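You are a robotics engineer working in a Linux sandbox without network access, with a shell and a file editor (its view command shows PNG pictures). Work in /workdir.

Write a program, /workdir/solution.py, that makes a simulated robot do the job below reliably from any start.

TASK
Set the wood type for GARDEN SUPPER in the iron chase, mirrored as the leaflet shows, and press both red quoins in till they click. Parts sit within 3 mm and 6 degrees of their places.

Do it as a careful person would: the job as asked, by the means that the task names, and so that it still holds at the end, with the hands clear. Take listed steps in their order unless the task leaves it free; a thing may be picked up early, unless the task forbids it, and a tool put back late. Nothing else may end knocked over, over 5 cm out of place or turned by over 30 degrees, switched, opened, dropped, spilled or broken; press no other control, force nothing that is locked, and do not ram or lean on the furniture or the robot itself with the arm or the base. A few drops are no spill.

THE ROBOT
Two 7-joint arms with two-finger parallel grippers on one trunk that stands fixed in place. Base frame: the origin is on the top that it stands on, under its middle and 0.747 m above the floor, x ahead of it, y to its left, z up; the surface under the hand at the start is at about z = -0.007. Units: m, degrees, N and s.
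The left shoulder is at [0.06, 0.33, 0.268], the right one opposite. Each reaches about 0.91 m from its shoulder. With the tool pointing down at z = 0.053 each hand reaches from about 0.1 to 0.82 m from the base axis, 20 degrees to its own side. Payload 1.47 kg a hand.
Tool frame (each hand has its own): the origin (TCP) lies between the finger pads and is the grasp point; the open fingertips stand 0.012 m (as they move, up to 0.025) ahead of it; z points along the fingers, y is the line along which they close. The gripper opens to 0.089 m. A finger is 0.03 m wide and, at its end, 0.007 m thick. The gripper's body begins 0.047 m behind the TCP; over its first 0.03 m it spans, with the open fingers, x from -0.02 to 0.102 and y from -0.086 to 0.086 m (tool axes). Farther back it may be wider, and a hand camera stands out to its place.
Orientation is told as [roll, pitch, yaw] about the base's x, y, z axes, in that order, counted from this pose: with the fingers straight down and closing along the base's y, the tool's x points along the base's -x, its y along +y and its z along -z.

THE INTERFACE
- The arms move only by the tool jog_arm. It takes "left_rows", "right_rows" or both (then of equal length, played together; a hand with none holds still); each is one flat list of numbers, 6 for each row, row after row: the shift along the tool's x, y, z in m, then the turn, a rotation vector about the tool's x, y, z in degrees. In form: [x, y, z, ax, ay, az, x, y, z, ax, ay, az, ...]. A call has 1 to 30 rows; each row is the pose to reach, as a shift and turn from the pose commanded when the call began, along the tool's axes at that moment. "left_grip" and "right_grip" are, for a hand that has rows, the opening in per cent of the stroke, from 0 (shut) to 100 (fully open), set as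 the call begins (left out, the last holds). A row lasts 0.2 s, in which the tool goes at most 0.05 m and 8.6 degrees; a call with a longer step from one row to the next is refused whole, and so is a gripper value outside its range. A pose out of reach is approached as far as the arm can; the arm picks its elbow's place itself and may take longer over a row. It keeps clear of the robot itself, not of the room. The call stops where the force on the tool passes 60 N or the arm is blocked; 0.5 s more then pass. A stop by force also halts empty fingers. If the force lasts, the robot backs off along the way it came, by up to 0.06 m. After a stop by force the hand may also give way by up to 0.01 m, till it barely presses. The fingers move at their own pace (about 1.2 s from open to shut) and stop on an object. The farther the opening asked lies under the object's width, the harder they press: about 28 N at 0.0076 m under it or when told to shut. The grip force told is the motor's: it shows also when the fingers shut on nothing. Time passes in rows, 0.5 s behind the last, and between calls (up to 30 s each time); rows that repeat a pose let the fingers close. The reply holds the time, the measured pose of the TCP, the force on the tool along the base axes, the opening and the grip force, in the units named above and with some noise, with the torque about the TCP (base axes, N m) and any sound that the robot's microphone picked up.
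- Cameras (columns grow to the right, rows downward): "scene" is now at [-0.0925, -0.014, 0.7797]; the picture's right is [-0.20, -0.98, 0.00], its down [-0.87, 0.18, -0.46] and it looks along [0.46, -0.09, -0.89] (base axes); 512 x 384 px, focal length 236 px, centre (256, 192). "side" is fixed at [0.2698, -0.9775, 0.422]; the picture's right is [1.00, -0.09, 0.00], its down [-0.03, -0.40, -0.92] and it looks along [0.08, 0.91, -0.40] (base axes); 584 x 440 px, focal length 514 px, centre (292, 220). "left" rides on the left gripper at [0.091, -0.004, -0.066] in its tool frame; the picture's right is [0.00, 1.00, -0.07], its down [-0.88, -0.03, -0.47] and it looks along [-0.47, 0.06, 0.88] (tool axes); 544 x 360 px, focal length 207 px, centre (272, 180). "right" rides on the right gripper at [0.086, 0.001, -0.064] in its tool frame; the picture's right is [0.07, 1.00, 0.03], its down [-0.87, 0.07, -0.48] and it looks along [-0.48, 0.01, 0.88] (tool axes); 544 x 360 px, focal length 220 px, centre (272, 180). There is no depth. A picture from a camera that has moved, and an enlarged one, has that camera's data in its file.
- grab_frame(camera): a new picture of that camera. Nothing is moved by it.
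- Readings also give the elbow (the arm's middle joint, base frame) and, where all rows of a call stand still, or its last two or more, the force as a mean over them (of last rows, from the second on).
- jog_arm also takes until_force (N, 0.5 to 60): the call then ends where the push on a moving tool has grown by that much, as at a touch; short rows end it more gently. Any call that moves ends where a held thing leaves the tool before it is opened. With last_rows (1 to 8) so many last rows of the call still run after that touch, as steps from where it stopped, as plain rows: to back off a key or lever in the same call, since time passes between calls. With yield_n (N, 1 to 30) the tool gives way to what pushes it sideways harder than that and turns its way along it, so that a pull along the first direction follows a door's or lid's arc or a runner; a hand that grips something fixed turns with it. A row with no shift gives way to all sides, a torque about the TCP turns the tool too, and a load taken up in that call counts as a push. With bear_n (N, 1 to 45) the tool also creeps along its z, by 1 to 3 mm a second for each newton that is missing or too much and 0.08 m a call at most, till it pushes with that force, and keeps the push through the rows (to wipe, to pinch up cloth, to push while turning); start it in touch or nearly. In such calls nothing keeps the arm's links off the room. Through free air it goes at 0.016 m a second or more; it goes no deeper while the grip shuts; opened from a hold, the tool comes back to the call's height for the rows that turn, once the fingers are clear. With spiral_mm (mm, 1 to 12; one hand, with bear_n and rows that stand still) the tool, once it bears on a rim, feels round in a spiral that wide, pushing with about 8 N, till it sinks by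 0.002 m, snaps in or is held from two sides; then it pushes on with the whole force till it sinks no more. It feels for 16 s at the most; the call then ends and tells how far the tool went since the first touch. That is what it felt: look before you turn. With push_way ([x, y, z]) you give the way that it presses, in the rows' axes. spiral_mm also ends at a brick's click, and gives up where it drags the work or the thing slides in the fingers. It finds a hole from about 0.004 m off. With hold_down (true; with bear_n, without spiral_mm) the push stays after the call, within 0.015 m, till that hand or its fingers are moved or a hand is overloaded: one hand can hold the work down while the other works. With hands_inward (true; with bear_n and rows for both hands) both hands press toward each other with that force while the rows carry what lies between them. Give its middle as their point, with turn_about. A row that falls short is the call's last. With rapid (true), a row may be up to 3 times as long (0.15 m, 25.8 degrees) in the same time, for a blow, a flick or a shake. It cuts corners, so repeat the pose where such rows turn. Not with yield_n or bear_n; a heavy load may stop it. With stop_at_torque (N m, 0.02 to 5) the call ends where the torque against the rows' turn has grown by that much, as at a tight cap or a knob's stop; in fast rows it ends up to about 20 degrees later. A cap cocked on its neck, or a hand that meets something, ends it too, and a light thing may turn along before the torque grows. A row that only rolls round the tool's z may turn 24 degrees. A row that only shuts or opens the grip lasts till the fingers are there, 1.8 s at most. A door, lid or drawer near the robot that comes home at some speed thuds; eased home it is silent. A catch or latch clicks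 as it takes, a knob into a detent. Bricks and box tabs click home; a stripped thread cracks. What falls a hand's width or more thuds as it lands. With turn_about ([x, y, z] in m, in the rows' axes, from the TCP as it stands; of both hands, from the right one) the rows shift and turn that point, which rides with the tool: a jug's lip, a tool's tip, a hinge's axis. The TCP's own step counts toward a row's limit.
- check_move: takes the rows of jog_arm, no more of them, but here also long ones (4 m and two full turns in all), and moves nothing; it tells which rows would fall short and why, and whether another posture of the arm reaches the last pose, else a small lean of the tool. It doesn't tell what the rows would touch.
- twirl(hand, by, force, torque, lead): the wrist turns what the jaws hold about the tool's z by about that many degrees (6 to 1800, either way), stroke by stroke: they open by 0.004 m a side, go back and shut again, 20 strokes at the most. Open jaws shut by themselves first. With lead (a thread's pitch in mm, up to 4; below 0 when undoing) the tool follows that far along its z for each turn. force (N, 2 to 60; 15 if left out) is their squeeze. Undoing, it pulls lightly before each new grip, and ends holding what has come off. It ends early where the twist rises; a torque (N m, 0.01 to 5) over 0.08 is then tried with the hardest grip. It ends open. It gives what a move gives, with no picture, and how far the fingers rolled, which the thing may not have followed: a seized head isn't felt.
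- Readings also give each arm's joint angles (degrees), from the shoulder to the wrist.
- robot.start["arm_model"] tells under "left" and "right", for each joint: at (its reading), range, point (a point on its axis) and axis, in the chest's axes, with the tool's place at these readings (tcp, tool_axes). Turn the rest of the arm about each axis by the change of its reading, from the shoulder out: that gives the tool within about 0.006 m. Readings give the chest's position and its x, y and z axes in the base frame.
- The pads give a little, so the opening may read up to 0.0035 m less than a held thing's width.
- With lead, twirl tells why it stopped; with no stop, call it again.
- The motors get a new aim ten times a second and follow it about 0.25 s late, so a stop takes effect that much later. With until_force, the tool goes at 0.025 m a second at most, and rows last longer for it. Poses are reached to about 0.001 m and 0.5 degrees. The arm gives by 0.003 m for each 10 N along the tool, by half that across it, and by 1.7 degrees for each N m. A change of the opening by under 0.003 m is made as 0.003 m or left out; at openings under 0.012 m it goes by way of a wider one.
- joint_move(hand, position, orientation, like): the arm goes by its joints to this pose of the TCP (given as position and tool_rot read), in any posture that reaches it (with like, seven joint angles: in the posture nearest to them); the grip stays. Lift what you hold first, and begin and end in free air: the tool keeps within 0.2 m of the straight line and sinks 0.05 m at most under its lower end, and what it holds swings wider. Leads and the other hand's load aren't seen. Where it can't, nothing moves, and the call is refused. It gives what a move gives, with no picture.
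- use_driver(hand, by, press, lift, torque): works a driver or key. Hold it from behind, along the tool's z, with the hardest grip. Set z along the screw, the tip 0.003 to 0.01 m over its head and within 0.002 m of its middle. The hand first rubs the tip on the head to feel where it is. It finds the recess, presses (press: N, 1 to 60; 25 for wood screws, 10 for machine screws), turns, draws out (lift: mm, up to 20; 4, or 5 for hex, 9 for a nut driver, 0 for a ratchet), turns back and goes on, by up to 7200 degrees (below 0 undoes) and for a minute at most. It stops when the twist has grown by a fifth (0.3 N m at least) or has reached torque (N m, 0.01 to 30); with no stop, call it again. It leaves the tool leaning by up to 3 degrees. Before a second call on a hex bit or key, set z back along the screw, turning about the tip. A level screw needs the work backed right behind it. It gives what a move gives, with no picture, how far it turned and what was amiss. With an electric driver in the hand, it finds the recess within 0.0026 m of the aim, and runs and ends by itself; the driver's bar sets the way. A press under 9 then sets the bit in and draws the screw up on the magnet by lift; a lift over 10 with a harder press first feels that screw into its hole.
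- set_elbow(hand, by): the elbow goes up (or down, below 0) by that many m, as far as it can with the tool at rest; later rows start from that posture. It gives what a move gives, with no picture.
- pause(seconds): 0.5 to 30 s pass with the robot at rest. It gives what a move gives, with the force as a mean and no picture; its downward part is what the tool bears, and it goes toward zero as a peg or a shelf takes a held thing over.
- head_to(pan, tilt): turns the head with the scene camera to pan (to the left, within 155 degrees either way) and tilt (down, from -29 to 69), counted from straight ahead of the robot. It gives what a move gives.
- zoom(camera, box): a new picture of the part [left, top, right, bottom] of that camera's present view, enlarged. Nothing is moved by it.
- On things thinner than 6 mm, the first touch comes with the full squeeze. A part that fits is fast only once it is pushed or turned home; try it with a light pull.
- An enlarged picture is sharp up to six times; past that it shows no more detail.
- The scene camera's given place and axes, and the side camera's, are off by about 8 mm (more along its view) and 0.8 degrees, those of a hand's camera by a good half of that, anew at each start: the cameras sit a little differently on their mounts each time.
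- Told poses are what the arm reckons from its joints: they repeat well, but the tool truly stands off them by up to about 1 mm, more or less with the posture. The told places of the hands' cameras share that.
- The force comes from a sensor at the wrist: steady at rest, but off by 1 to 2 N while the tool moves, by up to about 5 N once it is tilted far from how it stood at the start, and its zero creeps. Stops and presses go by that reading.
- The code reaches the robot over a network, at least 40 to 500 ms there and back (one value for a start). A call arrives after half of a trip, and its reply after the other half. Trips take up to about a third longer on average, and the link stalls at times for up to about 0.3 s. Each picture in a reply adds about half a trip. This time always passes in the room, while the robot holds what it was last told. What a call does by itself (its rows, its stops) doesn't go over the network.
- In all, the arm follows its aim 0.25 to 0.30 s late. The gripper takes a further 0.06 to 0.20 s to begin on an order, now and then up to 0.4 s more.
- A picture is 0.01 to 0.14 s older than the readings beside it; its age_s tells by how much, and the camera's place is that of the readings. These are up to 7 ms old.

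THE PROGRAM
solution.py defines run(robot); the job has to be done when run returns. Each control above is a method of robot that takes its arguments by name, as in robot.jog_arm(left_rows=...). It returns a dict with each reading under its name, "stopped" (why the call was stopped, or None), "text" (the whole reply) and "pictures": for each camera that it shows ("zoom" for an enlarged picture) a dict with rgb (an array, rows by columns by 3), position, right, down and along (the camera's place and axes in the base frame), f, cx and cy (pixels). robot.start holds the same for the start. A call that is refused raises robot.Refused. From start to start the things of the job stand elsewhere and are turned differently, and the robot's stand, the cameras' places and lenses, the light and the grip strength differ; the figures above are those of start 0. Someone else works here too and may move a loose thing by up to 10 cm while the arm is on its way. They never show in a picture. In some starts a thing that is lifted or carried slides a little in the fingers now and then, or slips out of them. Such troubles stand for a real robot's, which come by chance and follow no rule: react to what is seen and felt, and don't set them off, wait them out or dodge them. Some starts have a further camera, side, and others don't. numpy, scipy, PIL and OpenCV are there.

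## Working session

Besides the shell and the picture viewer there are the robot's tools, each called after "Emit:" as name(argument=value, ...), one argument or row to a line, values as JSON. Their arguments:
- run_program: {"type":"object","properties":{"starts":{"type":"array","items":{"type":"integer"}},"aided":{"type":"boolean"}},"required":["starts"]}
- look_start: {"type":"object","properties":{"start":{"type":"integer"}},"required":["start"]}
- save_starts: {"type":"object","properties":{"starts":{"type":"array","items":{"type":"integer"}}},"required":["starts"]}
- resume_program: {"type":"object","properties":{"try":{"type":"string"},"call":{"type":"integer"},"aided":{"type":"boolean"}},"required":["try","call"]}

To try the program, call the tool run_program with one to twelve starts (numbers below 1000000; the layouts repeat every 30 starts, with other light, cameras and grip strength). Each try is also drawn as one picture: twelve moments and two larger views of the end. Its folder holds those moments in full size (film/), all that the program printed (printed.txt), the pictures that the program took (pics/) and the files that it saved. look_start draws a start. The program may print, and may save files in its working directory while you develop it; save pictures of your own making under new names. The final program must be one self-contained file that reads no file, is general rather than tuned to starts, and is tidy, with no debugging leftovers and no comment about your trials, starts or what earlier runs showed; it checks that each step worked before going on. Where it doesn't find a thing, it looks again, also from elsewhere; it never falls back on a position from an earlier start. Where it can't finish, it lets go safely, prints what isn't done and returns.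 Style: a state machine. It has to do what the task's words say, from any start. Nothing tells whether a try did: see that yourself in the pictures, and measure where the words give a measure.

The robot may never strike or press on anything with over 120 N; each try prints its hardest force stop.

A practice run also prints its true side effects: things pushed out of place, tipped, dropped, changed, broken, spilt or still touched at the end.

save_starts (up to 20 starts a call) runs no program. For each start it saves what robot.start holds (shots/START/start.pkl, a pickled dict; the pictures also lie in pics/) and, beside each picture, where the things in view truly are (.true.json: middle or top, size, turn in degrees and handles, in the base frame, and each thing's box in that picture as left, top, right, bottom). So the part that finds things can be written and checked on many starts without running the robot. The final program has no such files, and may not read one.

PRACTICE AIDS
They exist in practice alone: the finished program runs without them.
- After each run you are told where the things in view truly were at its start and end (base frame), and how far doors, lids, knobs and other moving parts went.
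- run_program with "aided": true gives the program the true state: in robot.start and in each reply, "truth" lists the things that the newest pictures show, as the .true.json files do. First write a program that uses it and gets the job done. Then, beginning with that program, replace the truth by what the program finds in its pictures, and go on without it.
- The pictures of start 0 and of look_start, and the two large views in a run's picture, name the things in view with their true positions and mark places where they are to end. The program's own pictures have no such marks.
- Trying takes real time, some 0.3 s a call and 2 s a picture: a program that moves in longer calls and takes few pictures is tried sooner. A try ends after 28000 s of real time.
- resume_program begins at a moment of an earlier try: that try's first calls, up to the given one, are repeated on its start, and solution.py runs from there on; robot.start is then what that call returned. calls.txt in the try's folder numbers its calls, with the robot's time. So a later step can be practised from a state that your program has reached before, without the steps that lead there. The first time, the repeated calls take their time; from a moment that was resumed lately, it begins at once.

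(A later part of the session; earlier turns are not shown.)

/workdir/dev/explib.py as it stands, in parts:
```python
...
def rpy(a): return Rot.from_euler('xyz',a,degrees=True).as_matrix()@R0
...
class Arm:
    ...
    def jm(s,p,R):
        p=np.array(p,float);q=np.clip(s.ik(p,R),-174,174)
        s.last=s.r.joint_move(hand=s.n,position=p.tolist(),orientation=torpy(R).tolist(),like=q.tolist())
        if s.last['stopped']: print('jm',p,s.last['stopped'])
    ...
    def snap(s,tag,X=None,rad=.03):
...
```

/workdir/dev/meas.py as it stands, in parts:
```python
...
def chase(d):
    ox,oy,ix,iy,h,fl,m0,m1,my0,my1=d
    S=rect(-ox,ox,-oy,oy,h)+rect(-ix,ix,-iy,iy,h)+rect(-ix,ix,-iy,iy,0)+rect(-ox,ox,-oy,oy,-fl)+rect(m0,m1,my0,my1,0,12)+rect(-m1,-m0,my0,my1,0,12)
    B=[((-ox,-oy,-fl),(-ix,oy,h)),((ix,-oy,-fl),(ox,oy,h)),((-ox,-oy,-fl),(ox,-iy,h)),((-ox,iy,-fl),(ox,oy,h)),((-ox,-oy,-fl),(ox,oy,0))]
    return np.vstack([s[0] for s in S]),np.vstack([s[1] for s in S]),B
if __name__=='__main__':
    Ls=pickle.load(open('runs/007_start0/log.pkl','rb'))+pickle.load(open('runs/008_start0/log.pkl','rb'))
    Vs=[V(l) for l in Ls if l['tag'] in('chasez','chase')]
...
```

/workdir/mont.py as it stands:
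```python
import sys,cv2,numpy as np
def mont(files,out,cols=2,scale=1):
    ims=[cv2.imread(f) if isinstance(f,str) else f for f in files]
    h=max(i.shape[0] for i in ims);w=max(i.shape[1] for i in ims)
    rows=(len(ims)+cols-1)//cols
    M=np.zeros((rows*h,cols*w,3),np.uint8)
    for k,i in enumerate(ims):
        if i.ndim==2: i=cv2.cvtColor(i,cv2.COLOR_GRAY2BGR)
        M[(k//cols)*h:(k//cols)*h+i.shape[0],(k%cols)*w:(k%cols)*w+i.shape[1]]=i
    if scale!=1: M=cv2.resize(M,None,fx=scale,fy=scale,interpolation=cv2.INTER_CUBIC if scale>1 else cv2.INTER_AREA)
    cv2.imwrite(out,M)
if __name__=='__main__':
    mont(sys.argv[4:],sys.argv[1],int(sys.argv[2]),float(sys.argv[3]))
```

View /workdir/pics/m.png

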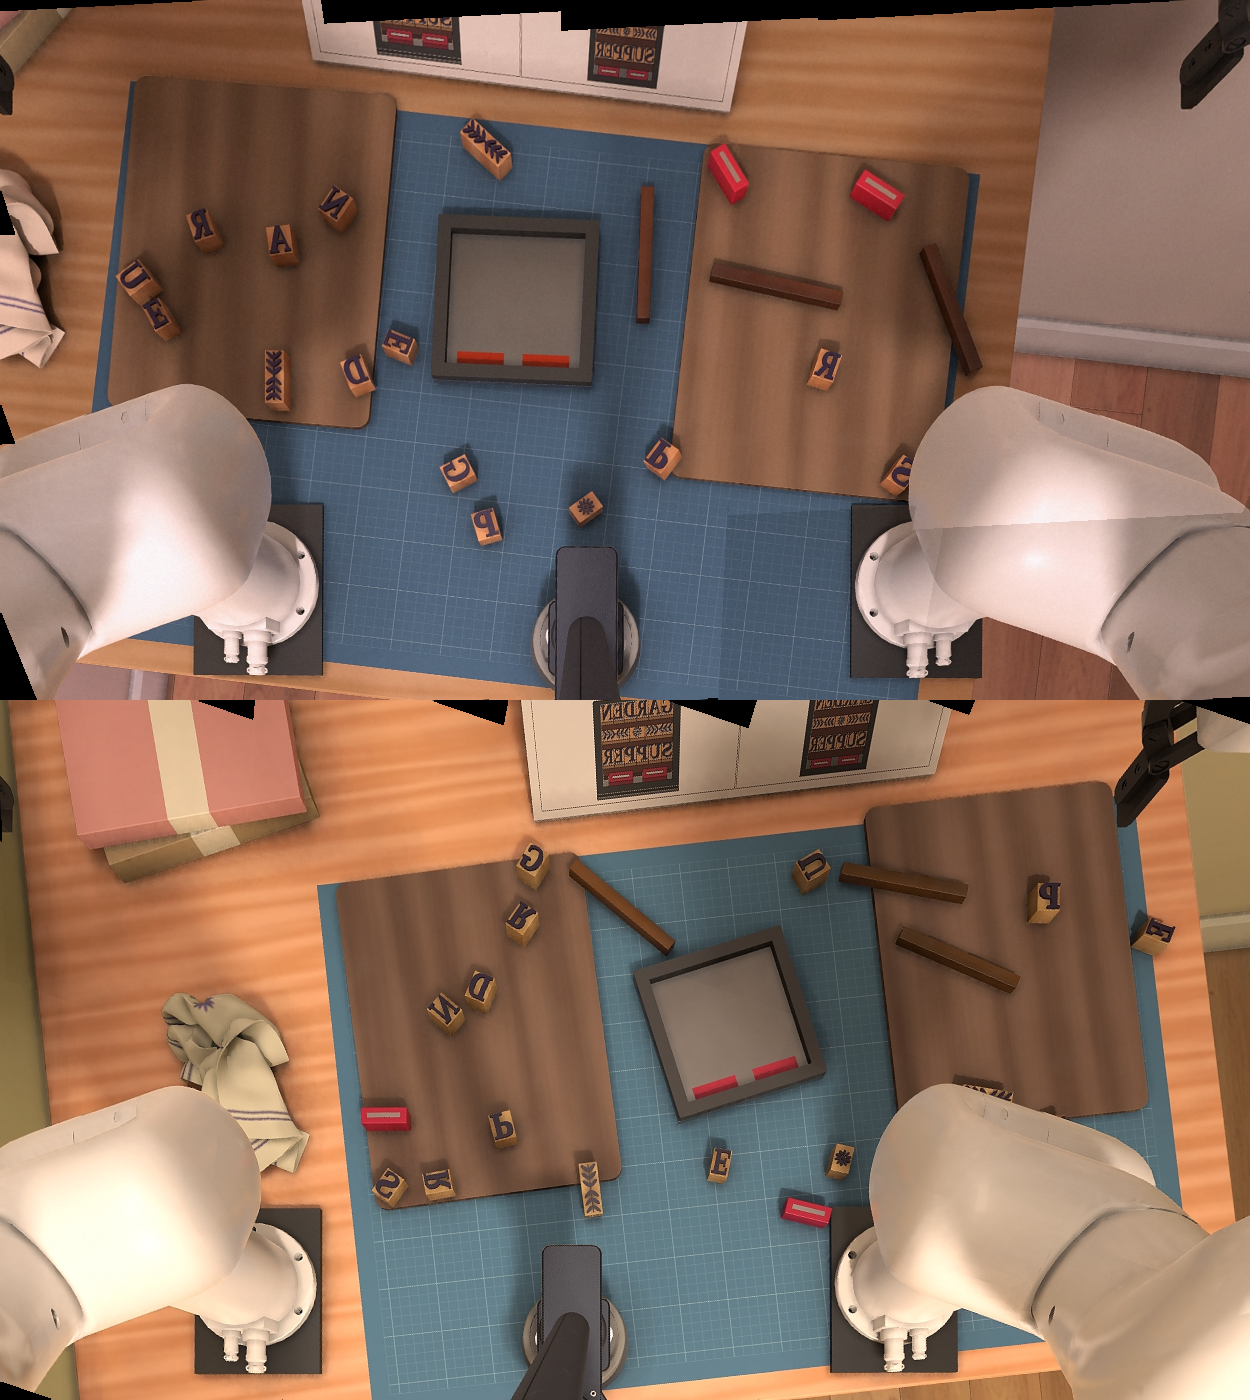

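```bash
cd /workdir; mkdir -p src; cat > src/a_base.py <<'E'
import itertools
from functools import lru_cache

import cv2
import numpy as np
from scipy import ndimage
from scipy.optimize import least_squares
from scipy.spatial.transform import Rotation

MM = 1e-3


# ---------------------------------------------------------------- poses (4 x 4 matrices)

def shift(x=0.0, y=0.0, z=0.0):
    pose = np.eye(4)
    pose[:3, 3] = x, y, z
    return pose


def turn(x=0.0, y=0.0, z=0.0):
    """A turn by a rotation vector in degrees."""
    pose = np.eye(4)
    pose[:3, :3] = cv2.Rodrigues(np.radians([x, y, z]))[0]
    return pose


def inv(pose):
    return np.linalg.inv(pose)


def apply(pose, points):
    return np.asarray(points, float) @ pose[:3, :3].T + pose[:3, 3]


def placed(pose, position):
    """The same orientation at another position."""
    pose = pose.copy()
    pose[:3, 3] = position
    return pose


def rotvec(pose):
    return Rotation.from_matrix(pose[:3, :3]).as_rotvec(degrees=True)


def yaw_of(pose):
    return np.degrees(np.arctan2(pose[1, 0], pose[0, 0]))


def wrap(angle):
    return (angle + 180) % 360 - 180


def norm(vector):
    return np.linalg.norm(vector, axis=-1)


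def unit(vector):
    return vector / (norm(vector)[..., None] + 1e-12)


def apart(a, b):
    """Horizontal distance of two poses."""
    return norm(a[:2, 3] - b[:2, 3])


class Box:
    """A solid box: the pose of its middle and its half sizes."""

    def __init__(self, pose, half):
        self.pose, self.half = pose, np.asarray(half, float)

    @classmethod
    def between(cls, low, high):
        low, high = np.asarray(low, float), np.asarray(high, float)
        return cls(shift(*(low + high) / 2), abs(high - low) / 2)

    def moved(self, pose):
        return Box(pose @ self.pose, self.half)

    def grown(self, by):
        return Box(self.pose, self.half + by)

    def corners(self):
        return apply(self.pose, np.array(list(itertools.product((-1, 1), repeat=3))) * self.half)

    def distance(self, points):
        """Signed distance of points from the surface."""
        over = abs(apply(inv(self.pose), points)) - self.half
        return norm(np.maximum(over, 0)) + np.minimum(over.max(axis=-1), 0)

    def hides(self, points, eye):
        back = inv(self.pose)
        points = apply(back, points)
        way = apply(back, eye) - points + 1e-12
        a, b = (-self.half - points) / way, (self.half - points) / way
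        enter, leave = np.minimum(a, b).max(axis=1), np.maximum(a, b).min(axis=1)
        return (enter < leave) & (leave > 0) & (enter < 1)
E
cat > src/c_view.py <<'E'


# ---------------------------------------------------------------- pictures and edge fitting

class View:
    """A picture with its camera. `mount` corrects the told camera pose; `screens` hide what is behind them."""

    def __init__(self, picture, mount=None, screens=()):
        axes = np.stack([picture["right"], picture["down"], picture["along"]], axis=1)
        self.told = shift(*picture["position"])
        self.told[:3, :3] = Rotation.from_matrix(axes).as_matrix()
        self.mount = np.eye(4) if mount is None else mount
        self.screens = list(screens)
        self.focal = picture["f"]
        self.centre = np.array([picture["cx"], picture["cy"]]) - 0.5
        self.rgb = cv2.GaussianBlur(np.asarray(picture["rgb"], np.float32), (0, 0), 0.8)
        self.size = np.array(self.rgb.shape[1::-1])

    @property
    def pose(self):
        return self.told @ self.mount

    @property
    def eye(self):
        return self.pose[:3, 3]

    def project(self, points):
        local = apply(inv(self.pose), points)
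        return self.centre + self.focal * local[..., :2] / np.maximum(local[..., 2:], 1e-3)

    def on_level(self, pixels, z):
        """Where the rays of these pixels meet the level z."""
        flat = (np.asarray(pixels, float) - self.centre) / self.focal
        rays = np.concatenate([flat, np.ones_like(flat[..., :1])], axis=-1) @ self.pose[:3, :3].T
        return self.eye + rays * (z - self.eye[2]) / np.minimum(rays[..., 2:], -0.05)

    def pixel_size(self, point):
        return apply(inv(self.pose), point)[2] / self.focal

    def frames(self, points, margin=3):
        pixels = self.project(points)
        return ((pixels >= margin) & (pixels <= self.size - 1 - margin)).all(axis=-1)

    def shows(self, points, screens=()):
        seen = self.frames(points)
        for box in itertools.chain(self.screens, screens):
            seen &= ~box.hides(points, self.eye)
        return seen

    def sample(self, pixels):
        return cv2.remap(self.rgb, pixels.astype(np.float32), None, cv2.INTER_LINEAR,
                         borderMode=cv2.BORDER_REPLICATE)

    def colours(self, points):
        return self.sample(self.project(points)[None])[0]

    def flatten(self, plane, columns, rows, step):
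        """The picture laid out on the x-y plane of a pose: x along the columns, y along the rows."""
        x, y = np.meshgrid(np.arange(columns) - (columns - 1) / 2, np.arange(rows) - (rows - 1) / 2)
        return self.sample(self.project(apply(plane, np.stack([x, y, 0 * x], axis=-1) * step)))


class Edges:
    """The picture's edges that lie nearest to the outline of a shape, searched within `reach` pixels."""

    def __init__(self, view, shape, pose, reach, screens=()):
        points, tangents, lines = shape.outline(apply(inv(pose), view.eye), reach > 4)
        seen = view.shows(apply(pose, points), screens)
        self.share_seen = seen.mean()
        self.points, self.lines = points[seen], lines[seen]
        pixels = view.project(apply(pose, self.points))
        along = unit(view.project(apply(pose, self.points + tangents[seen] * 1e-4)) - pixels)
        self.normals = along[:, ::-1] * [1, -1]
        self.offsets, self.found = np.zeros(len(pixels)), np.zeros(len(pixels), bool)
        if len(pixels):
            self._search(view, pixels, along, reach)
        self.pixels = pixels + self.normals * self.offsets[:, None]

    def _search(self, view, pixels, along, reach):
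        steps = np.arange(-np.ceil(2 * reach) - 2, np.ceil(2 * reach) + 3) / 2
        across = pixels[:, None] + steps[None, :, None] * self.normals[:, None]
        profile = np.mean([view.sample(across + k * along[:, None]) for k in (-1.5, 0, 1.5)], axis=0)
        slope = profile[:, 2:] - profile[:, :-2]
        pooled, count = slope.copy(), np.ones(len(slope))
        for k in (-2, -1, 1, 2):
            same = np.roll(self.lines, k) == self.lines
            pooled += np.roll(slope, k, axis=0) * same[:, None, None]
            count += same
        strength = norm(pooled) / count[:, None]
        before, here, after = strength[:, :-2], strength[:, 1:-1], strength[:, 2:]
        merit = ((here >= before) & (here > after)) * here * np.exp(-(steps[2:-2] / reach) ** 2 * 1.5)
        best = np.arange(len(merit)), merit.argmax(axis=1)
        bend = before[best] - 2 * here[best] + after[best] - 1e-6
        self.offsets = steps[2:-2][best[1]] + np.clip((before[best] - after[best]) / bend, -1, 1) / 4
        self.found = (merit[best] > 0) & (here[best] > 1.0 + 2.0 / np.sqrt(count))

    def hits(self, within=0.9):
        return self.found & (abs(self.offsets) < within)


def fit_edges(views, shape, pose, reach, loose, screens=()):
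    """Moves a shape onto the edges in the views, from up to `reach` metres off.

    `loose` tells how far each unknown may be off: x, y, z (mm) and turns about them (degrees), then,
    if given, the size (per cent) and the camera's mount (mm, degrees), which is set in the views.
    Returns the pose, which includes any change of size, and the share of the outline found there.
    """
    spread = np.zeros(13)
    spread[:len(loose)] = loose
    spread *= [MM] * 3 + [np.pi / 180] * 3 + [0.01] + [MM] * 3 + [np.pi / 180] * 3
    gone = np.zeros(13)
    for part in (1, 1, 0.7, 0.5, 0.3, 0.15, 0, 0):
        reaches = [max(2.0, part * reach / view.pixel_size(pose[:3, 3])) for view in views]
        edges = [Edges(view, shape, pose, r, screens) for view, r in zip(views, reaches)]
        for _ in range(3):
            matrix, pull = np.eye(13), -gone
            for view, edge, r in zip(views, edges, reaches):
                slopes, misses = _edge_equations(view, edge, pose)
                slopes = slopes * spread
                weights = edge.found / (1 + (misses / (0.25 * r)) ** 2) / (0.5 * r) ** 2
                matrix = matrix + slopes.T @ (slopes * weights[:, None])
                pull = pull - slopes.T @ (misses * weights)
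            step = np.linalg.solve(matrix, pull)
            gone = gone + step
            step = step * spread
            grow = np.diag([1 + step[6]] * 3 + [1])
            pose = placed(turn(*np.degrees(step[3:6])) @ pose @ grow, pose[:3, 3] + step[:3])
            for view in views:
                view.mount = view.mount @ shift(*step[7:10]) @ turn(*np.degrees(step[10:]))
    hits = np.concatenate([Edges(view, shape, pose, 2.5, screens).hits() for view in views])
    return pose, hits.sum() / max(len(hits), 30)


def _edge_equations(view, edge, pose):
    camera = view.pose
    points = apply(pose, edge.points)
    local = apply(inv(camera), points)
    misses = ((view.project(points) - edge.pixels) * edge.normals).sum(axis=1)
    depth = -(edge.normals * local[:, :2]).sum(axis=1, keepdims=True) / local[:, 2:]
    by_local = np.hstack([edge.normals, depth]) * view.focal / local[:, 2:]
    by_point = by_local @ camera[:3, :3].T
    arms = points - pose[:3, 3]
    return np.hstack([by_point, np.cross(arms, by_point), (arms * by_point).sum(axis=1, keepdims=True),
                      -by_local, -np.cross(local, by_local)]), misses


def split_size(pose):
    """A pose that includes a change of size, as a rigid pose and that factor."""
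    factor = norm(pose[:3, 0])
    return pose @ np.diag([1 / factor] * 3 + [1]), factor


def redness(rgb):
    return (rgb[..., 0] - rgb[..., 1:].max(axis=-1)) / (rgb[..., 0] + 10)


def red_patches(view, z, smallest, largest):
    """Red patches of about that area, as (pose with x along the patch, length, width) on the level z."""
    red = cv2.GaussianBlur(redness(view.rgb), (0, 0), 1.0)
    patches = []
    for level in (0.65, 0.55, 0.45, 0.35, 0.25):
        for contour in cv2.findContours((red > level).astype(np.uint8), cv2.RETR_LIST, cv2.CHAIN_APPROX_NONE)[0]:
            if len(contour) < 16 or cv2.contourArea(contour, True) > 0:
                continue
            points = (view.on_level(contour[:, 0], z)[:, :2] / MM).astype(np.float32)
            middle, sides, angle = cv2.minAreaRect(points)
            area = cv2.contourArea(cv2.convexHull(points)) * MM ** 2
            pose = shift(middle[0] * MM, middle[1] * MM, z) @ turn(z=angle + 90 * (sides[1] > sides[0]))
            if smallest < area < largest and all(apart(pose, p[0]) > 2 * MM for p in patches):
                patches.append((pose, max(sides) * MM, min(sides) * MM))
    return patches


# ---------------------------------------------------------------- finding the chase

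def find_chase(view, shape, z):
    """The chase's pose from its two red seats and its walls, or None."""
    seats = [p for p, length, _ in red_patches(view, z, 2e-4, 14e-4) if 0.03 < length < 0.065]
    best, best_share = None, 0.55
    for one, other in itertools.permutations(seats, 2):
        way = other[:3, 3] - one[:3, 3]
        if not 0.055 < norm(way) < 0.085 or min(abs(unit(way) @ p[:3, 0]) for p in (one, other)) < 0.96:
            continue
        middle = (one[:3, 3] + other[:3, 3]) / 2
        for factor in (2 * SEAT[0] * shape.scale / norm(way), 1.0):
            guess = shift(*view.eye + (middle - view.eye) * factor) @ turn(z=np.degrees(np.arctan2(way[1], way[0])))
            guess = guess @ shift(y=-SEAT[1] * shape.scale)
            pose, _ = fit_edges([view], shape, guess, 12 * MM, (30, 30, 30, 0.2, 0.2, 5))
            pose, share = fit_edges([view], shape, pose, 2 * MM, (10, 10, 10, 1, 1, 2))
            if share > best_share:
                best, best_share = pose, share
        if best_share > 0.85:
            break
    return best


def calibrate(views, shape, z):
    """Sets the mount of the camera that took these views of the chase.

    Returns the chase's pose, its size against the shape's and the share of its edges found, or None.
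    """
    sightings = [(view, find_chase(view, shape, z)) for view in views]
    sightings = [(view, pose) for view, pose in sightings if pose is not None]
    if len(sightings) < 4:
        return None
    corners = shape.bounds.corners()
    first = sightings[0][1]

    def unpack(x):
        return shift(*x[:3] * MM) @ first @ turn(z=x[3]), 1 + x[4] / 100, shift(*x[5:8] * MM) @ turn(*x[8:])

    def misses(x):
        pose, factor, mount = unpack(x)
        level = placed(turn(z=yaw_of(pose)), pose[:3, 3])
        seen = [apply(view.told @ mount, apply(inv(view.pose) @ p, corners) * factor) for view, p in sightings]
        return np.r_[np.ravel(seen - apply(level, corners * factor)) / MM, x[5:8] / 10, x[8:]]

    pose, factor, mount = unpack(least_squares(misses, np.zeros(11), loss="soft_l1").x)
    views = [view for view, _ in sightings]
    for view in views:
        view.mount = mount
    pose = placed(turn(z=yaw_of(pose)), pose[:3, 3]) @ np.diag([factor] * 3 + [1])
    pose, share = fit_edges(views, shape, pose, 1.5 * MM, (5, 5, 5, 0, 0, 2, 2, 3, 3, 3, 0.3, 0.3, 0.3))
    return *split_size(pose), share
E
cat > src/b_shapes.py <<'E'


# ---------------------------------------------------------------- the shapes of the job, at nominal size

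INNER = np.array([71.0, 71.15]) * MM    # half sizes of the chase's opening
WALL = 14 * MM
WALL_HEIGHT = 10 * MM                   # over the chase's floor
FLOOR = 9 * MM                          # the chase's floor over the table
SEAT = np.array([35.0, -61.8]) * MM     # middle of the right-hand red seat
SEAT_HALF = np.array([25.0, 8.0]) * MM


def line_points(start, end, spacing, inset=0.0):
    """Points along a line, and its direction at each."""
    start, end = np.asarray(start, float), np.asarray(end, float)
    length = norm(end - start) - 2 * inset
    count = max(1, round(length / spacing))
    way = unit(end - start)
    return start + way * (inset + (np.arange(count)[:, None] + 0.5) * length / count), np.tile(way, (count, 1))


def rectangle(middle, half, z):
    """The sides of a level rectangle, anticlockwise from the near one."""
    corners = [(*(np.asarray(middle) + half * sign), z) for sign in ((-1, -1), (1, -1), (1, 1), (-1, 1))]
    return [(np.array(corners[i]), np.array(corners[(i + 1) % 4])) for i in range(4)]


def join_lines(lines):
    return (np.vstack([points for points, _ in lines]), np.vstack([ways for _, ways in lines]),
            np.concatenate([np.full(len(points), i) for i, (points, _) in enumerate(lines)]))


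class ChaseShape:
    """The chase. Origin: the middle of its floor; x to the reader's right, y away from the red seats."""

    def __init__(self, scale):
        self.scale = scale
        self.inner, self.outer = INNER * scale, (INNER + WALL) * scale
        self.height, self.floor = WALL_HEIGHT * scale, FLOOR * scale
        (ix, iy), (ox, oy) = self.inner, self.outer
        self.bounds = Box.between((-ox, -oy, -self.floor), (ox, oy, self.height))
        self.walls = [Box.between((*low, -self.floor), (*high, self.height)) for low, high in (
            ((-ox, -oy), (-ix, oy)), ((ix, -oy), (ox, oy)), ((-ox, -oy), (ox, -iy)), ((-ox, iy), (ox, oy)))]

    def outline(self, eye, coarse):
        """Edges seen from the eye; the coarse ones are the seats and the rim of the bright floor."""
        sides = []
        for sign in (-1, 1):
            sides += rectangle(SEAT * (sign, 1) * self.scale, SEAT_HALF * self.scale, 0)[1:]
        for foot, top in zip(rectangle((0, 0), self.inner, 0), rectangle((0, 0), self.inner, self.height)):
            wall_seen = np.cross(foot[1] - foot[0], eye - foot[0])[2] > 0
            sides += [foot] * int(wall_seen) + [top] * int(not (wall_seen and coarse))
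        if not coarse:
            sides += rectangle((0, 0), self.outer, self.height)
        points, ways, lines = join_lines([line_points(a, b, 3 * MM, 1.5 * MM) for a, b in sides])
        seen = ~np.any([wall.grown(-0.05 * MM).hides(points, eye) for wall in self.walls], axis=0)
        return points[seen], ways[seen], lines[seen]
E
cat > build.sh <<'E'
cat src/[a-z]_*.py > dev/sol.py
E
sh build.sh; cat > dev/t_chase.py <<'E'
import sys,time,pickle,glob;sys.path.insert(0,'dev')
from sol import *
out={}
for f in sorted(glob.glob('runs/009*/log.pkl')):
    Ls=pickle.load(open(f,'rb'));T=Ls[0]['truth'][0];t0=time.time()
    print(f,T['centre'],T['yaw'],T['size'][0]/.17,T['foot_top_z'])
    sh=ChaseShape(1.)
    for l in Ls:
        if l['tag'] in('scene','tile'):
            p=find_chase(View(l['pic']),sh,.003)
            if p is not None: print('  ',l['tag'],p[:3,3].round(4),yaw_of(p).round(1))
    out[f]={}
    for h in ('left','right'):
        Vs=[View(l['pic']) for l in Ls if l['tag']=='chasez' and l['hand']==h]
        n=sum(find_chase(v,sh,.003) is not None for v in Vs)
        p,s,q=calibrate(Vs,sh,.003);m=Vs[0].mount
        out[f][h]=(m,p,s)
        print('  ',h,n,len(Vs),(p[:3,3]*1e3).round(2),yaw_of(p).round(2),round(s,4),round(q,2),(m[:3,3]*1e3).round(1),rotvec(m).round(2),round(time.time()-t0,1))
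pickle.dump(out,open('dev/cal.pkl','wb'))
E
python3 dev/t_chase.py
```

```text
runs/009_start0/log.pkl [0.337, -0.085, 0.003] -89.0 1.0470588235294116 [-0.007, 0.013]
   scene [ 0.3291 -0.0767  0.0437] -90.6
   tile [ 0.3284 -0.0771  0.0449] -90.6
   left 6 6 [336.88 -84.69   2.59] -89.38 1.0465 0.98 [-4.9  7.7  3.6] [-0.19  0.21  0.07] 2.6
   right 6 6 [337.   -85.13   2.31] -89.48 1.0475 0.96 [0.8 0.2 3.9] [-0.19 -0.23 -0.31] 5.4
runs/009_start13/log.pkl [0.323, 0.002, 0.003] -83.0 0.9882352941176471 [-0.006, 0.013]
   scene [ 0.3328  0.0144 -0.0273] -82.7
   tile [ 0.3305  0.014  -0.0224] -82.6
   left 6 6 [323.52   1.65   2.67] -83.04 0.9886 0.98 [-0.7 -0.   8.1] [0.51 0.08 0.41] 2.6
   right 6 6 [323.04   2.28   3.97] -82.78 0.9853 0.98 [2.1 5.3 3.4] [ 0.54  0.36 -0.33] 5.0
runs/009_start15/log.pkl [0.283, -0.052, 0.001] -100.0 0.9294117647058823 [-0.007, 0.01]
   tile [ 0.3132 -0.0647 -0.0528] -100.3
   left 6 6 [282.35 -51.4    0.31] -99.75 0.9348 0.98 [-2.2 -2.  10.2] [-0.2   0.41 -0.66] 2.2
   right 6 6 [282.89 -52.17   1.02] -100.02 0.9326 0.99 [-1.8  1.2 -2. ] [0.17 0.32 0.07] 4.2
runs/009_start19/log.pkl [0.302, 0.013, 0.008] -88.0 1.0470588235294116 [-0.002, 0.018]
   scene [0.2913 0.0265 0.0279] -87.4
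   tile [0.2881 0.0267 0.0356] -87.3
   left 6 6 [302.51  12.12   7.72] -87.89 1.0457 0.98 [-1.3  5.6  3.6] [-0.3   0.29 -0.05] 3.3
   right 6 6 [302.29  12.24   7.51] -87.28 1.0449 0.97 [0.4 2.7 0.5] [ 0.24  0.2  -0.36] 5.3
runs/009_start29/log.pkl [0.328, -0.159, 0.002] -73.0 0.9294117647058823 [-0.007, 0.011]
   scene [ 0.3585 -0.1677 -0.0691] -72.7
   tile [ 0.3601 -0.1687 -0.0707] -72.4
   tile [ 0.3602 -0.1688 -0.0708] -72.4
   left 4 4 [ 328.58 -158.95    1.77] -72.38 0.9287 0.97 [3.5 6.3 2.8] [-0.24  0.25  0.27] 2.0
   right 6 6 [ 327.54 -158.82    2.24] -72.91 0.9316 0.97 [ 2.7  3.6 -1.9] [ 0.13 -0.18  0.08] 4.8
runs/009_start6/log.pkl [0.34, 0.071, 0.005] -92.0 0.9352941176470587 [-0.004, 0.014]
   scene [ 0.3682  0.0627 -0.0413] -92.6
   tile [ 0.3648  0.0626 -0.0349] -92.8
   left 6 6 [339.94  71.36   4.98] -92.59 0.9327 0.97 [ 7.8  1.5 -0.9] [-0.15 -1.01 -0.08] 2.6
   right 6 6 [339.13  71.17   5.28] -93.3 0.9338 0.97 [ 0.1 -0.5 -1.6] [-0.25 -0.16  0.65] 5.0
```

```bash
cd /workdir; cat > dev/t_dims.py <<'E'
import sys,time,pickle,glob;sys.path.insert(0,'dev');sys.path.insert(0,'.')
from sol import *
from mont import mont
S=1.0465
cal=pickle.load(open('dev/cal.pkl','rb'))['runs/009_start0/log.pkl']
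class BoxShape:
    def __init__(s,size,r,stripe=None,ridges=False): s.size=np.array(size);s.r=r;s.stripe=stripe;s.ridges=ridges
    def outline(s,eye,coarse,vis=None):
        half=s.size/2;L=[];V=[]
        for k in range(3):
            i,j=(k+1)%3,(k+2)%3
            for a,b in itertools.product((-1,1),repeat=2):
                fa,fb=a*eye[i]>half[i],b*eye[j]>half[j]
                if vis is not None: fa,fb=vis[len(V)]
                V.append((fa,fb))
                if not(fa or fb) or (fa and fb and not s.ridges): continue
                c=np.zeros(3);c[i]=a*(half[i]-s.r);c[j]=b*(half[j]-s.r);ax=np.eye(3)[k];out=unit(np.sign(c))
                if not(fa and fb):
                    n=unit(np.cross(ax,eye-c));out=n*np.sign(n@out)
                c=c+out*s.r
                t=np.linspace(-.8,.8,14)[:,None]
                L.append((c+ax*half[k]*t,np.tile(ax,(14,1))))
        s.vis=V
        if s.stripe is not None and eye[2]>half[2]+.02:
            for a,b in rectangle((0,0),s.stripe/2,half[2]):
                t=np.linspace(.15,.85,8)[:,None];L.append((a+(b-a)*t,np.tile(unit(b-a),(8,1))))
        return join_lines(L)
def measure(groups,make,d0,sig):
    d=np.array(d0,float);poses=[g[1] for g in groups]
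    for i,(vs,_) in enumerate(groups): poses[i],q=fit_edges(vs,make(d),poses[i],4*MM,(5,5,1,0,0,5))
    for r in (12,8,5,3,2,2):
        E=[];sh=make(d)
        for (vs,_),p in zip(groups,poses):
            E.append([])
            for v in vs:
                e=Edges(v,sh,p,r);P=sh.outline(apply(inv(p),v.eye),0)[0];E[-1].append((e,sh.vis,v.shows(apply(p,P))))
        def up(x): return x[:len(d)],[p@shift(*x[len(d)+4*i:][:3]*MM)@inv(placed(p,0))@turn(z=x[len(d)+4*i+3])@placed(p,0) for i,p in enumerate(poses)]
        def res(x):
            dd,pp=up(x);sh=make(dd);o=[(dd-d0)/sig]
            for (vs,_),p,es in zip(groups,pp,E):
                for v,(e,vis,seen) in zip(vs,es):
                    P=sh.outline(apply(inv(p),v.eye),0,vis)[0][seen]
                    m=((v.project(apply(p,P))-e.pixels)*e.normals).sum(1)*e.found
                    w=e.found/(1+(e.offsets/r*2)**2);N=e.normals*w[:,None]
                    o.append((m-e.normals@np.linalg.lstsq(N,m*w,rcond=None)[0]*.8)*e.found)
            return np.concatenate(o)
        s=least_squares(res,np.r_[d,np.zeros(4*len(poses))],loss='cauchy',f_scale=r/3,diff_step=None);d,poses=up(s.x)
    print(d.round(2),np.median(abs(s.fun)));print([((p[:3,3]*1e3).round(1).tolist(),round(yaw_of(p),1)) for p in poses])
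    return d,poses
def draw(v,sh,p):
    im=np.clip(v.rgb[:,:,::-1],0,255).astype(np.uint8).copy()
    for u in v.project(apply(p,sh.outline(apply(inv(p),v.eye),0)[0])): cv2.circle(im,(int(round(u[0])),int(round(u[1]))),1,(0,255,0),-1)
    return im
if __name__=='__main__':
    Ls=pickle.load(open('runs/007_start0/log.pkl','rb'))
    mk=lambda t:[View(l['pic'],cal[l['hand']][0]) for l in Ls if l['tag']==t]
    Q=mk('quoin')
    make=lambda d:BoxShape(d[:3]*S*MM,d[3]*S*MM,d[4:6]*S*MM)
    a=red_patches(Q[0],.005,5e-4,40e-4)[0][0];b=[red_patches(q,.004,5e-4,40e-4)[0][0] for q in Q]
    p1=placed(turn(z=0)@turn(x=-90),np.mean([x[:3,3] for x in b[:4]],0)*[1,1,0]+[0,0,.0025]);p2=placed(turn(z=yaw_of(b[4])),np.mean([x[:3,3] for x in b[4:]],0))
    d,P=measure([(Q[:4],p1),(Q[4:],p2)],make,[50,18,20,1.2,36,5],np.array([5,5,5,1,5,5]))
    ims=[draw(v,make(d),P[i//4]) for i,v in enumerate(Q)][2:6]
    make=lambda d:BoxShape(d[:3]*S*MM,d[3]*S*MM,ridges=True)
    N=mk('n');d,P=measure([(N,shift(.193,-.163,.0035)@turn(z=-107))],make,[24.5,30,20.5,.6],np.array([5,5,5,1]));ims.append(draw(N[1],make(d),P[0]))
    N=mk('s');d,P=measure([(N,shift(.474,.081,.0095)@turn(z=-146))],make,[22.1,30,20.5,.6],np.array([5,5,5,1]));ims.append(draw(N[0],make(d),P[0]))
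    mont(ims,'pics/m.png',3,.8)
E
python3 dev/t_dims.py
```

```text
[50.16 18.49 21.27  2.19 36.12  5.17] 0.2710908276358
[([382.7, -208.1, 2.3], np.float64(1.7)), ([379.0, -518.4, 4.2], np.float64(45.1))]
[24.41 29.9  20.32  0.09] 0.21125181618651473
[([193.8, -162.9, 4.0], np.float64(-106.5))]
[2.154e+01 2.984e+01 2.107e+01 2.000e-02] 0.30780087351174257
[([474.2, 81.7, 9.6], np.float64(-145.4))]
```

View /workdir/pics/m.png

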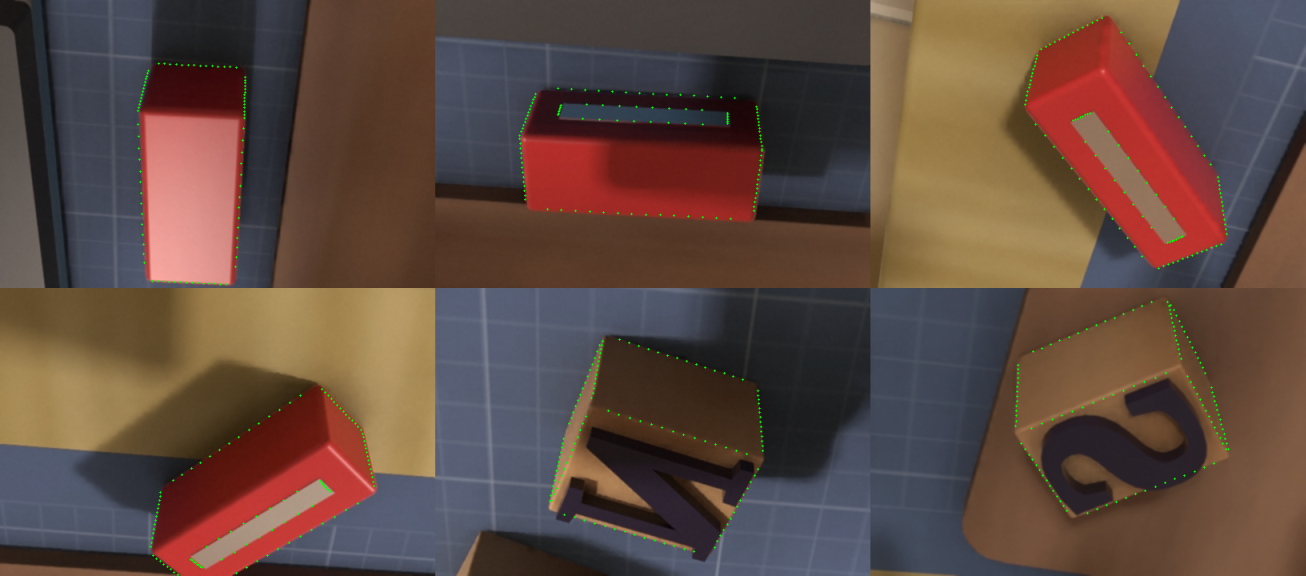

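```bash
cd /workdir; cat > dev/t_glyph.py <<'E'
import sys;sys.path.insert(0,'dev')
from t_dims import *
Ls=pickle.load(open('runs/008_start0/log.pkl','rb'))
T=pickle.load(open('runs/009_start0/log.pkl','rb'))[0]['truth']
W=dict(g=24,a=25,r=23,d=23.5,e=20,n=24.5,s=22.2,u=26,p=24.4,leaf=55,daisy=30)
ims=[];out=[]
for t in T:
    k=t['name'].replace('letter ','').replace(' block','')
    if k not in W or t['tilt']: continue
    c=np.array(t['centre'])
    vs=[View(l['pic'],cal[l['hand']][0]) for l in Ls if l['tag']==t['name']]
    vs=sorted([v for v in vs if norm(v.eye[:2]-c[:2])<.1],key=lambda v:norm(v.eye[:2]-c[:2]))
    sh=BoxShape(np.array([W[k],30 if len(k)==1 else 20,20.9])*S*MM,.7*MM)
    z=(-.0069 if c[2]<.008 else -.0009)+.01045*S
    p,q=fit_edges(vs[:1],sh,shift(c[0],c[1],z)@turn(z=t['yaw']),1*MM,(3,3,.05,0,0,2))
    F=[v.flatten(p@shift(z=(23.3-10.45)*S*MM),600 if k=='leaf' else 340,340,S*1e-4) for v in vs]
    print(k,len(vs),round(norm(vs[0].eye[:2]-c[:2]),3),((p[:3,3]-c)*1e3).round(1),round(yaw_of(p)-t['yaw'],1),round(q,2))
    out.append((k,F,[apply(inv(p),v.eye) for v in vs]))
    im=np.ascontiguousarray(F[0][::-1,:,::-1].astype(np.uint8));h,w=im.shape[:2];a=int(W[k]*5);b=150 if len(k)==1 else 100
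    cv2.rectangle(im,(w//2-a,h//2-b),(w//2+a,h//2+b),(0,255,0));ims.append(im)
pickle.dump(out,open('dev/glyph_flat.pkl','wb'))
A=np.hstack([i for i in ims]);w=A.shape[1]//3+1
mont([A[:,i*w:(i+1)*w] for i in range(3)],'pics/m.png',1,.7)
E
python3 dev/t_glyph.py
```

```text
g 2 0.005 [ 0.1 -0.5 -1. ] -0.4 1.0
a 2 0.005 [ 0.4 -0.3 -0.9] -0.2 1.0
r 2 0.011 [-0.1 -0.3 -0.9] 0.4 1.0
d 2 0.006 [ 0.1  0.1 -1. ] 0.3 1.0
e 2 0.011 [ 0.2 -0.6 -1. ] 0.5 1.0
n 2 0.005 [ 1.   0.2 -1. ] 0.4 1.0
leaf 2 0.005 [ 0.8 -0.6 -1. ] -0.2 1.0Traceback (most recent call last):
  File "/workdir/dev/t_glyph.py", line 15, in <module>
    p,q=fit_edges(vs[:1],sh,shift(c[0],c[1],z)@turn(z=t['yaw']),1*MM,(3,3,.05,0,0,2))
        ~~~~~~~~~^^^^^^^^^^^^^^^^^^^^^^^^^^^^^^^^^^^^^^^^^^^^^^^^^^^^^^^^^^^^^^^^^^^^
  File "/workdir/dev/sol.py", line 286, in fit_edges
    hits = np.concatenate([Edges(view, shape, pose, 2.5, screens).hits() for view in views])
ValueError: need at least one array to concatenate
```

View /workdir/pics/m.png

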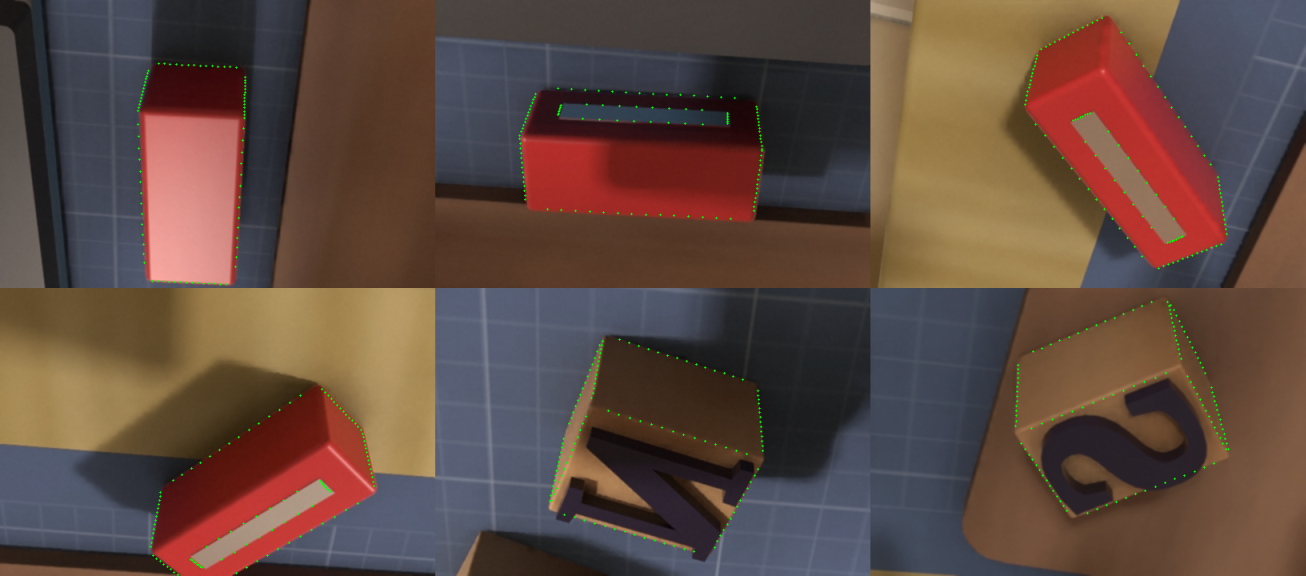

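```bash
cd /workdir; cat dev/explib.py > solution.py; cat >> solution.py <<'E'
def run(robot):
    log=[]
    L=Arm(robot,'left',log);A=Arm(robot,'right',log)
    T=robot.start['truth'];log.append(dict(tag='truth',truth=T))
    park=lambda H:H.jm([.33,.43 if H is L else -.43,.28],rpy([0,0,180]))
    try:
        park(L);park(A)
        ch=[t for t in T if t['name']=='iron chase'][0];c=np.array(ch['centre'])
        for H in (L,A):
            for yaw,h,tilt,off in ((90,.10,0,0),(90,.17,25,.08),(180,.17,0,.12),(180,.17,0,-.12),(-90,.10,0,0),(-90,.17,25,-.08)):
                R=rpy([0,0,yaw+ch['yaw']+90])@Rot.from_euler('y',tilt,degrees=True).as_matrix()
                al=R@H.cR[:,2]; cam=c+al*(h+.07)/al[2]*[.7,.7,1]+R[:,1]*off
                try: H.jm(cam-R@H.cp,R);H.snap('chasez',c,.13)
                except robot.Refused as e: print(yaw,h,tilt,e)
            for t in T:
                X=np.array(t['centre'])+[0,0,.008]
                if (X[1]>0)!=(H is L) or not any(k in t['name'] for k in ('daisy',' u ',' s ','leaf')): continue
                R=rpy([0,0,180 if X[0]<.4 else 90 if H is A else -90])
                for back in (.09,.02):
                    H.jm(X+[0,0,.08]-R[:,0]*back,R);H.snap(t['name'],X,max(t['size'])*.55+.012)
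            park(H)
        A.jm([.3,-.2,.06],rpy([0,0,180]))
        for goal in ([.167,-.215,.03],[.1,0,.03],[.16,.33,.03],[.1,-.24,.03]):
            p0,Ra=A.pose();d=Ra.T@(np.array(goal)-p0)
            r=robot.check_move(right_rows=[*d,0,0,0]);print(r)
    finally:
        pickle.dump(log,open('log.pkl','wb'))
E
```

```text
(no output)
```

Emit:
run_program(
  starts=[1],
  aided=true,
)

```text
start 1: the program ran to its end; ended at 83 s after 55 calls; force stops 0; side effects: none; picture: runs/010_start1/film.png
truly, at the start (base frame, m): iron chase middle [0.348, -0.013, 0.003], turned -84.0 degrees; letter g block middle [0.492, 0.105, 0.005], turned -162.0 degrees; letter a block middle [0.4, 0.225, 0.011], turned -30.0 degrees; letter r block middle [0.192, 0.233, 0.009], turned 63.0 degrees; letter d block middle [0.492, 0.05, 0.005], turned -68.0 degrees; letter e block middle [0.396, -0.154, 0.011], turned 104.0 degrees; letter n block middle [0.204, -0.081, 0.005], turned 131.0 degrees; spacing strip middle [0.384, -0.253, 0.005], turned 41.0 degrees; leaf block middle [0.363, 0.119, 0.005], turned 97.0 degrees; daisy block middle [0.455, -0.286, 0.011], turned -155.0 degrees; leaf block middle [0.263, 0.183, 0.011], turned -54.0 degrees; spacing strip middle [0.473, -0.089, 0.003], turned -95.0 degrees; letter s block middle [0.374, 0.327, 0.011], turned 116.0 degrees; letter u block middle [0.498, 0.233, 0.011], turned -160.0 degrees; letter p block middle [0.256, -0.296, 0.011], turned 176.0 degrees; letter p block middle [0.486, 0.368, 0.011], turned -49.0 degrees
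truly, at the end (base frame, m): iron chase middle [0.348, -0.013, 0.003], turned -84.0 degrees; letter g block middle [0.492, 0.105, 0.005], turned -162.0 degrees; letter a block middle [0.4, 0.225, 0.011], turned -30.0 degrees; letter r block middle [0.192, 0.233, 0.009], turned 63.0 degrees; letter d block middle [0.492, 0.05, 0.005], turned -68.0 degrees; letter e block middle [0.396, -0.154, 0.011], turned 104.0 degrees; letter n block middle [0.204, -0.081, 0.005], turned 131.0 degrees; spacing strip middle [0.384, -0.253, 0.005], turned 41.0 degrees; leaf block middle [0.363, 0.119, 0.005], turned 97.0 degrees; daisy block middle [0.455, -0.286, 0.011], turned -155.0 degrees; leaf block middle [0.263, 0.183, 0.011], turned -54.0 degrees; spacing strip middle [0.473, -0.089, 0.003], turned -95.0 degrees; letter s block middle [0.374, 0.327, 0.011], turned 116.0 degrees; letter u block middle [0.498, 0.233, 0.011], turned -160.0 degrees; letter p block middle [0.256, -0.296, 0.011], turned 176.0 degrees; letter p block middle [0.486, 0.368, 0.011], turned -49.0 degrees
t its end (1 is at the shoulder); short by 0.1 m and 0.0 degrees; no clear posture reaches the last pose from here)', 'truth': [{'name': 'iron chase', 'centre': [0.348, -0.013, 0.003], 'size': [0.181, 0.181, 0.02], 'yaw': -84.0, 'tilt': 0, 'foot_top_z': [-0.007, 0.013]}, {'name': 'letter g block', 'centre': [0.492, 0.105, 0.005], 'size': [0.026, 0.032, 0.025], 'yaw': -162.0, 'tilt': 0, 'foot_top_z': [-0.007, 0.017]}, {'name': 'letter a block', 'centre': [0.4, 0.225, 0.011], 'size': [0.027, 0.032, 0.025], 'yaw': -30.0, 'tilt': 0, 'foot_top_z': [-0.001, 0.024]}, {'name': 'letter r block', 'centre': [0.192, 0.233, 0.009], 'size': [0.024, 0.032, 0.025], 'yaw': 63.0, 'tilt': 12, 'foot_top_z': [-0.008, 0.025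]}, {'name': 'letter d block', 'centre': [0.492, 0.05, 0.005], 'size': [0.025, 0.032, 0.025], 'yaw': -68.0, 'tilt': 0, 'foot_top_z': [-0.007, 0.017]}, {'name': 'letter e block', 'centre': [0.396, -0.154, 0.011], 'size': [0.021, 0.032, 0.025], 'yaw': 104.0, 'tilt': 0, 'foot_top_z': [-0.001, 0.024]}, {'name': 'letter n block', 'centre': [0.204, -0.081, 0.005], 'size': [0.026, 0.032, 0.025], 'yaw': 131.0, 'tilt': 0, 'foot_top_z': [-0.007, 0.017]}, {'name': 'spacing strip', 'centre': [0.384, -0.253, 0.005], 'size': [0.149, 0.015, 0.013], 'yaw': 41.0, 'tilt': 0, 'foot_top_z': [-0.001, 0.012]}, {'name': 'leaf block', 'centre': [0.363, 0.119, 0.005], 'size': [0.058, 0.021, 0.025], 'yaw': 97.0, 'tilt': 0, 'foot_top_z': [-0.007, 0.017]}, {'name': 'daisy block', 'centre': [0.455, -0.286, 0.011], 'size': [0.032, 0.021, 0.025], 'yaw': -155.0, 'tilt': 0, 'foot_top_z': [-0.001, 0.024]}, {'name': 'leaf block', 'centre': [0.263, 0.183, 0.011], 'size': [0.058, 0.021, 0.025], 'yaw': -54.0, 'tilt': 0, 'foot_top_z': [-0.001, 0.024]}, {'name': 'spacing strip', 'centre': [0.473, -0.089, 0.003], 'size': [0.149, 0.015, 0.013], 'yaw': -95.0, 'tilt': 3, 'foot_top_z': [-0.007, 0.013]}, {'name': 'letter s block', 'centre': [0.374, 0.327, 0.011], 'size': [0.024, 0.032, 0.025], 'yaw': 116.0, 'tilt': 0, 'foot_top_z': [-0.001, 0.024]}, {'name': 'letter u block', 'centre': [0.498, 0.233, 0.011], 'size': [0.028, 0.032, 0.025], 'yaw': -160.0, 'tilt': 0, 'foot_top_z': [-0.001, 0.024]}, {'name': 'letter p block', 'centre': [0.256, -0.296, 0.011], 'size': [0.026, 0.032, 0.025], 'yaw': 176.0, 'tilt': 0, 'foot_top_z': [-0.001, 0.024]}, {'name': 'letter p block', 'centre': [0.486, 0.368, 0.011], 'size': [0.026, 0.032, 0.025], 'yaw': -49.0, 'tilt': 0, 'foot_top_z': [-0.001, 0.024]}], 'pictures': {}}
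```

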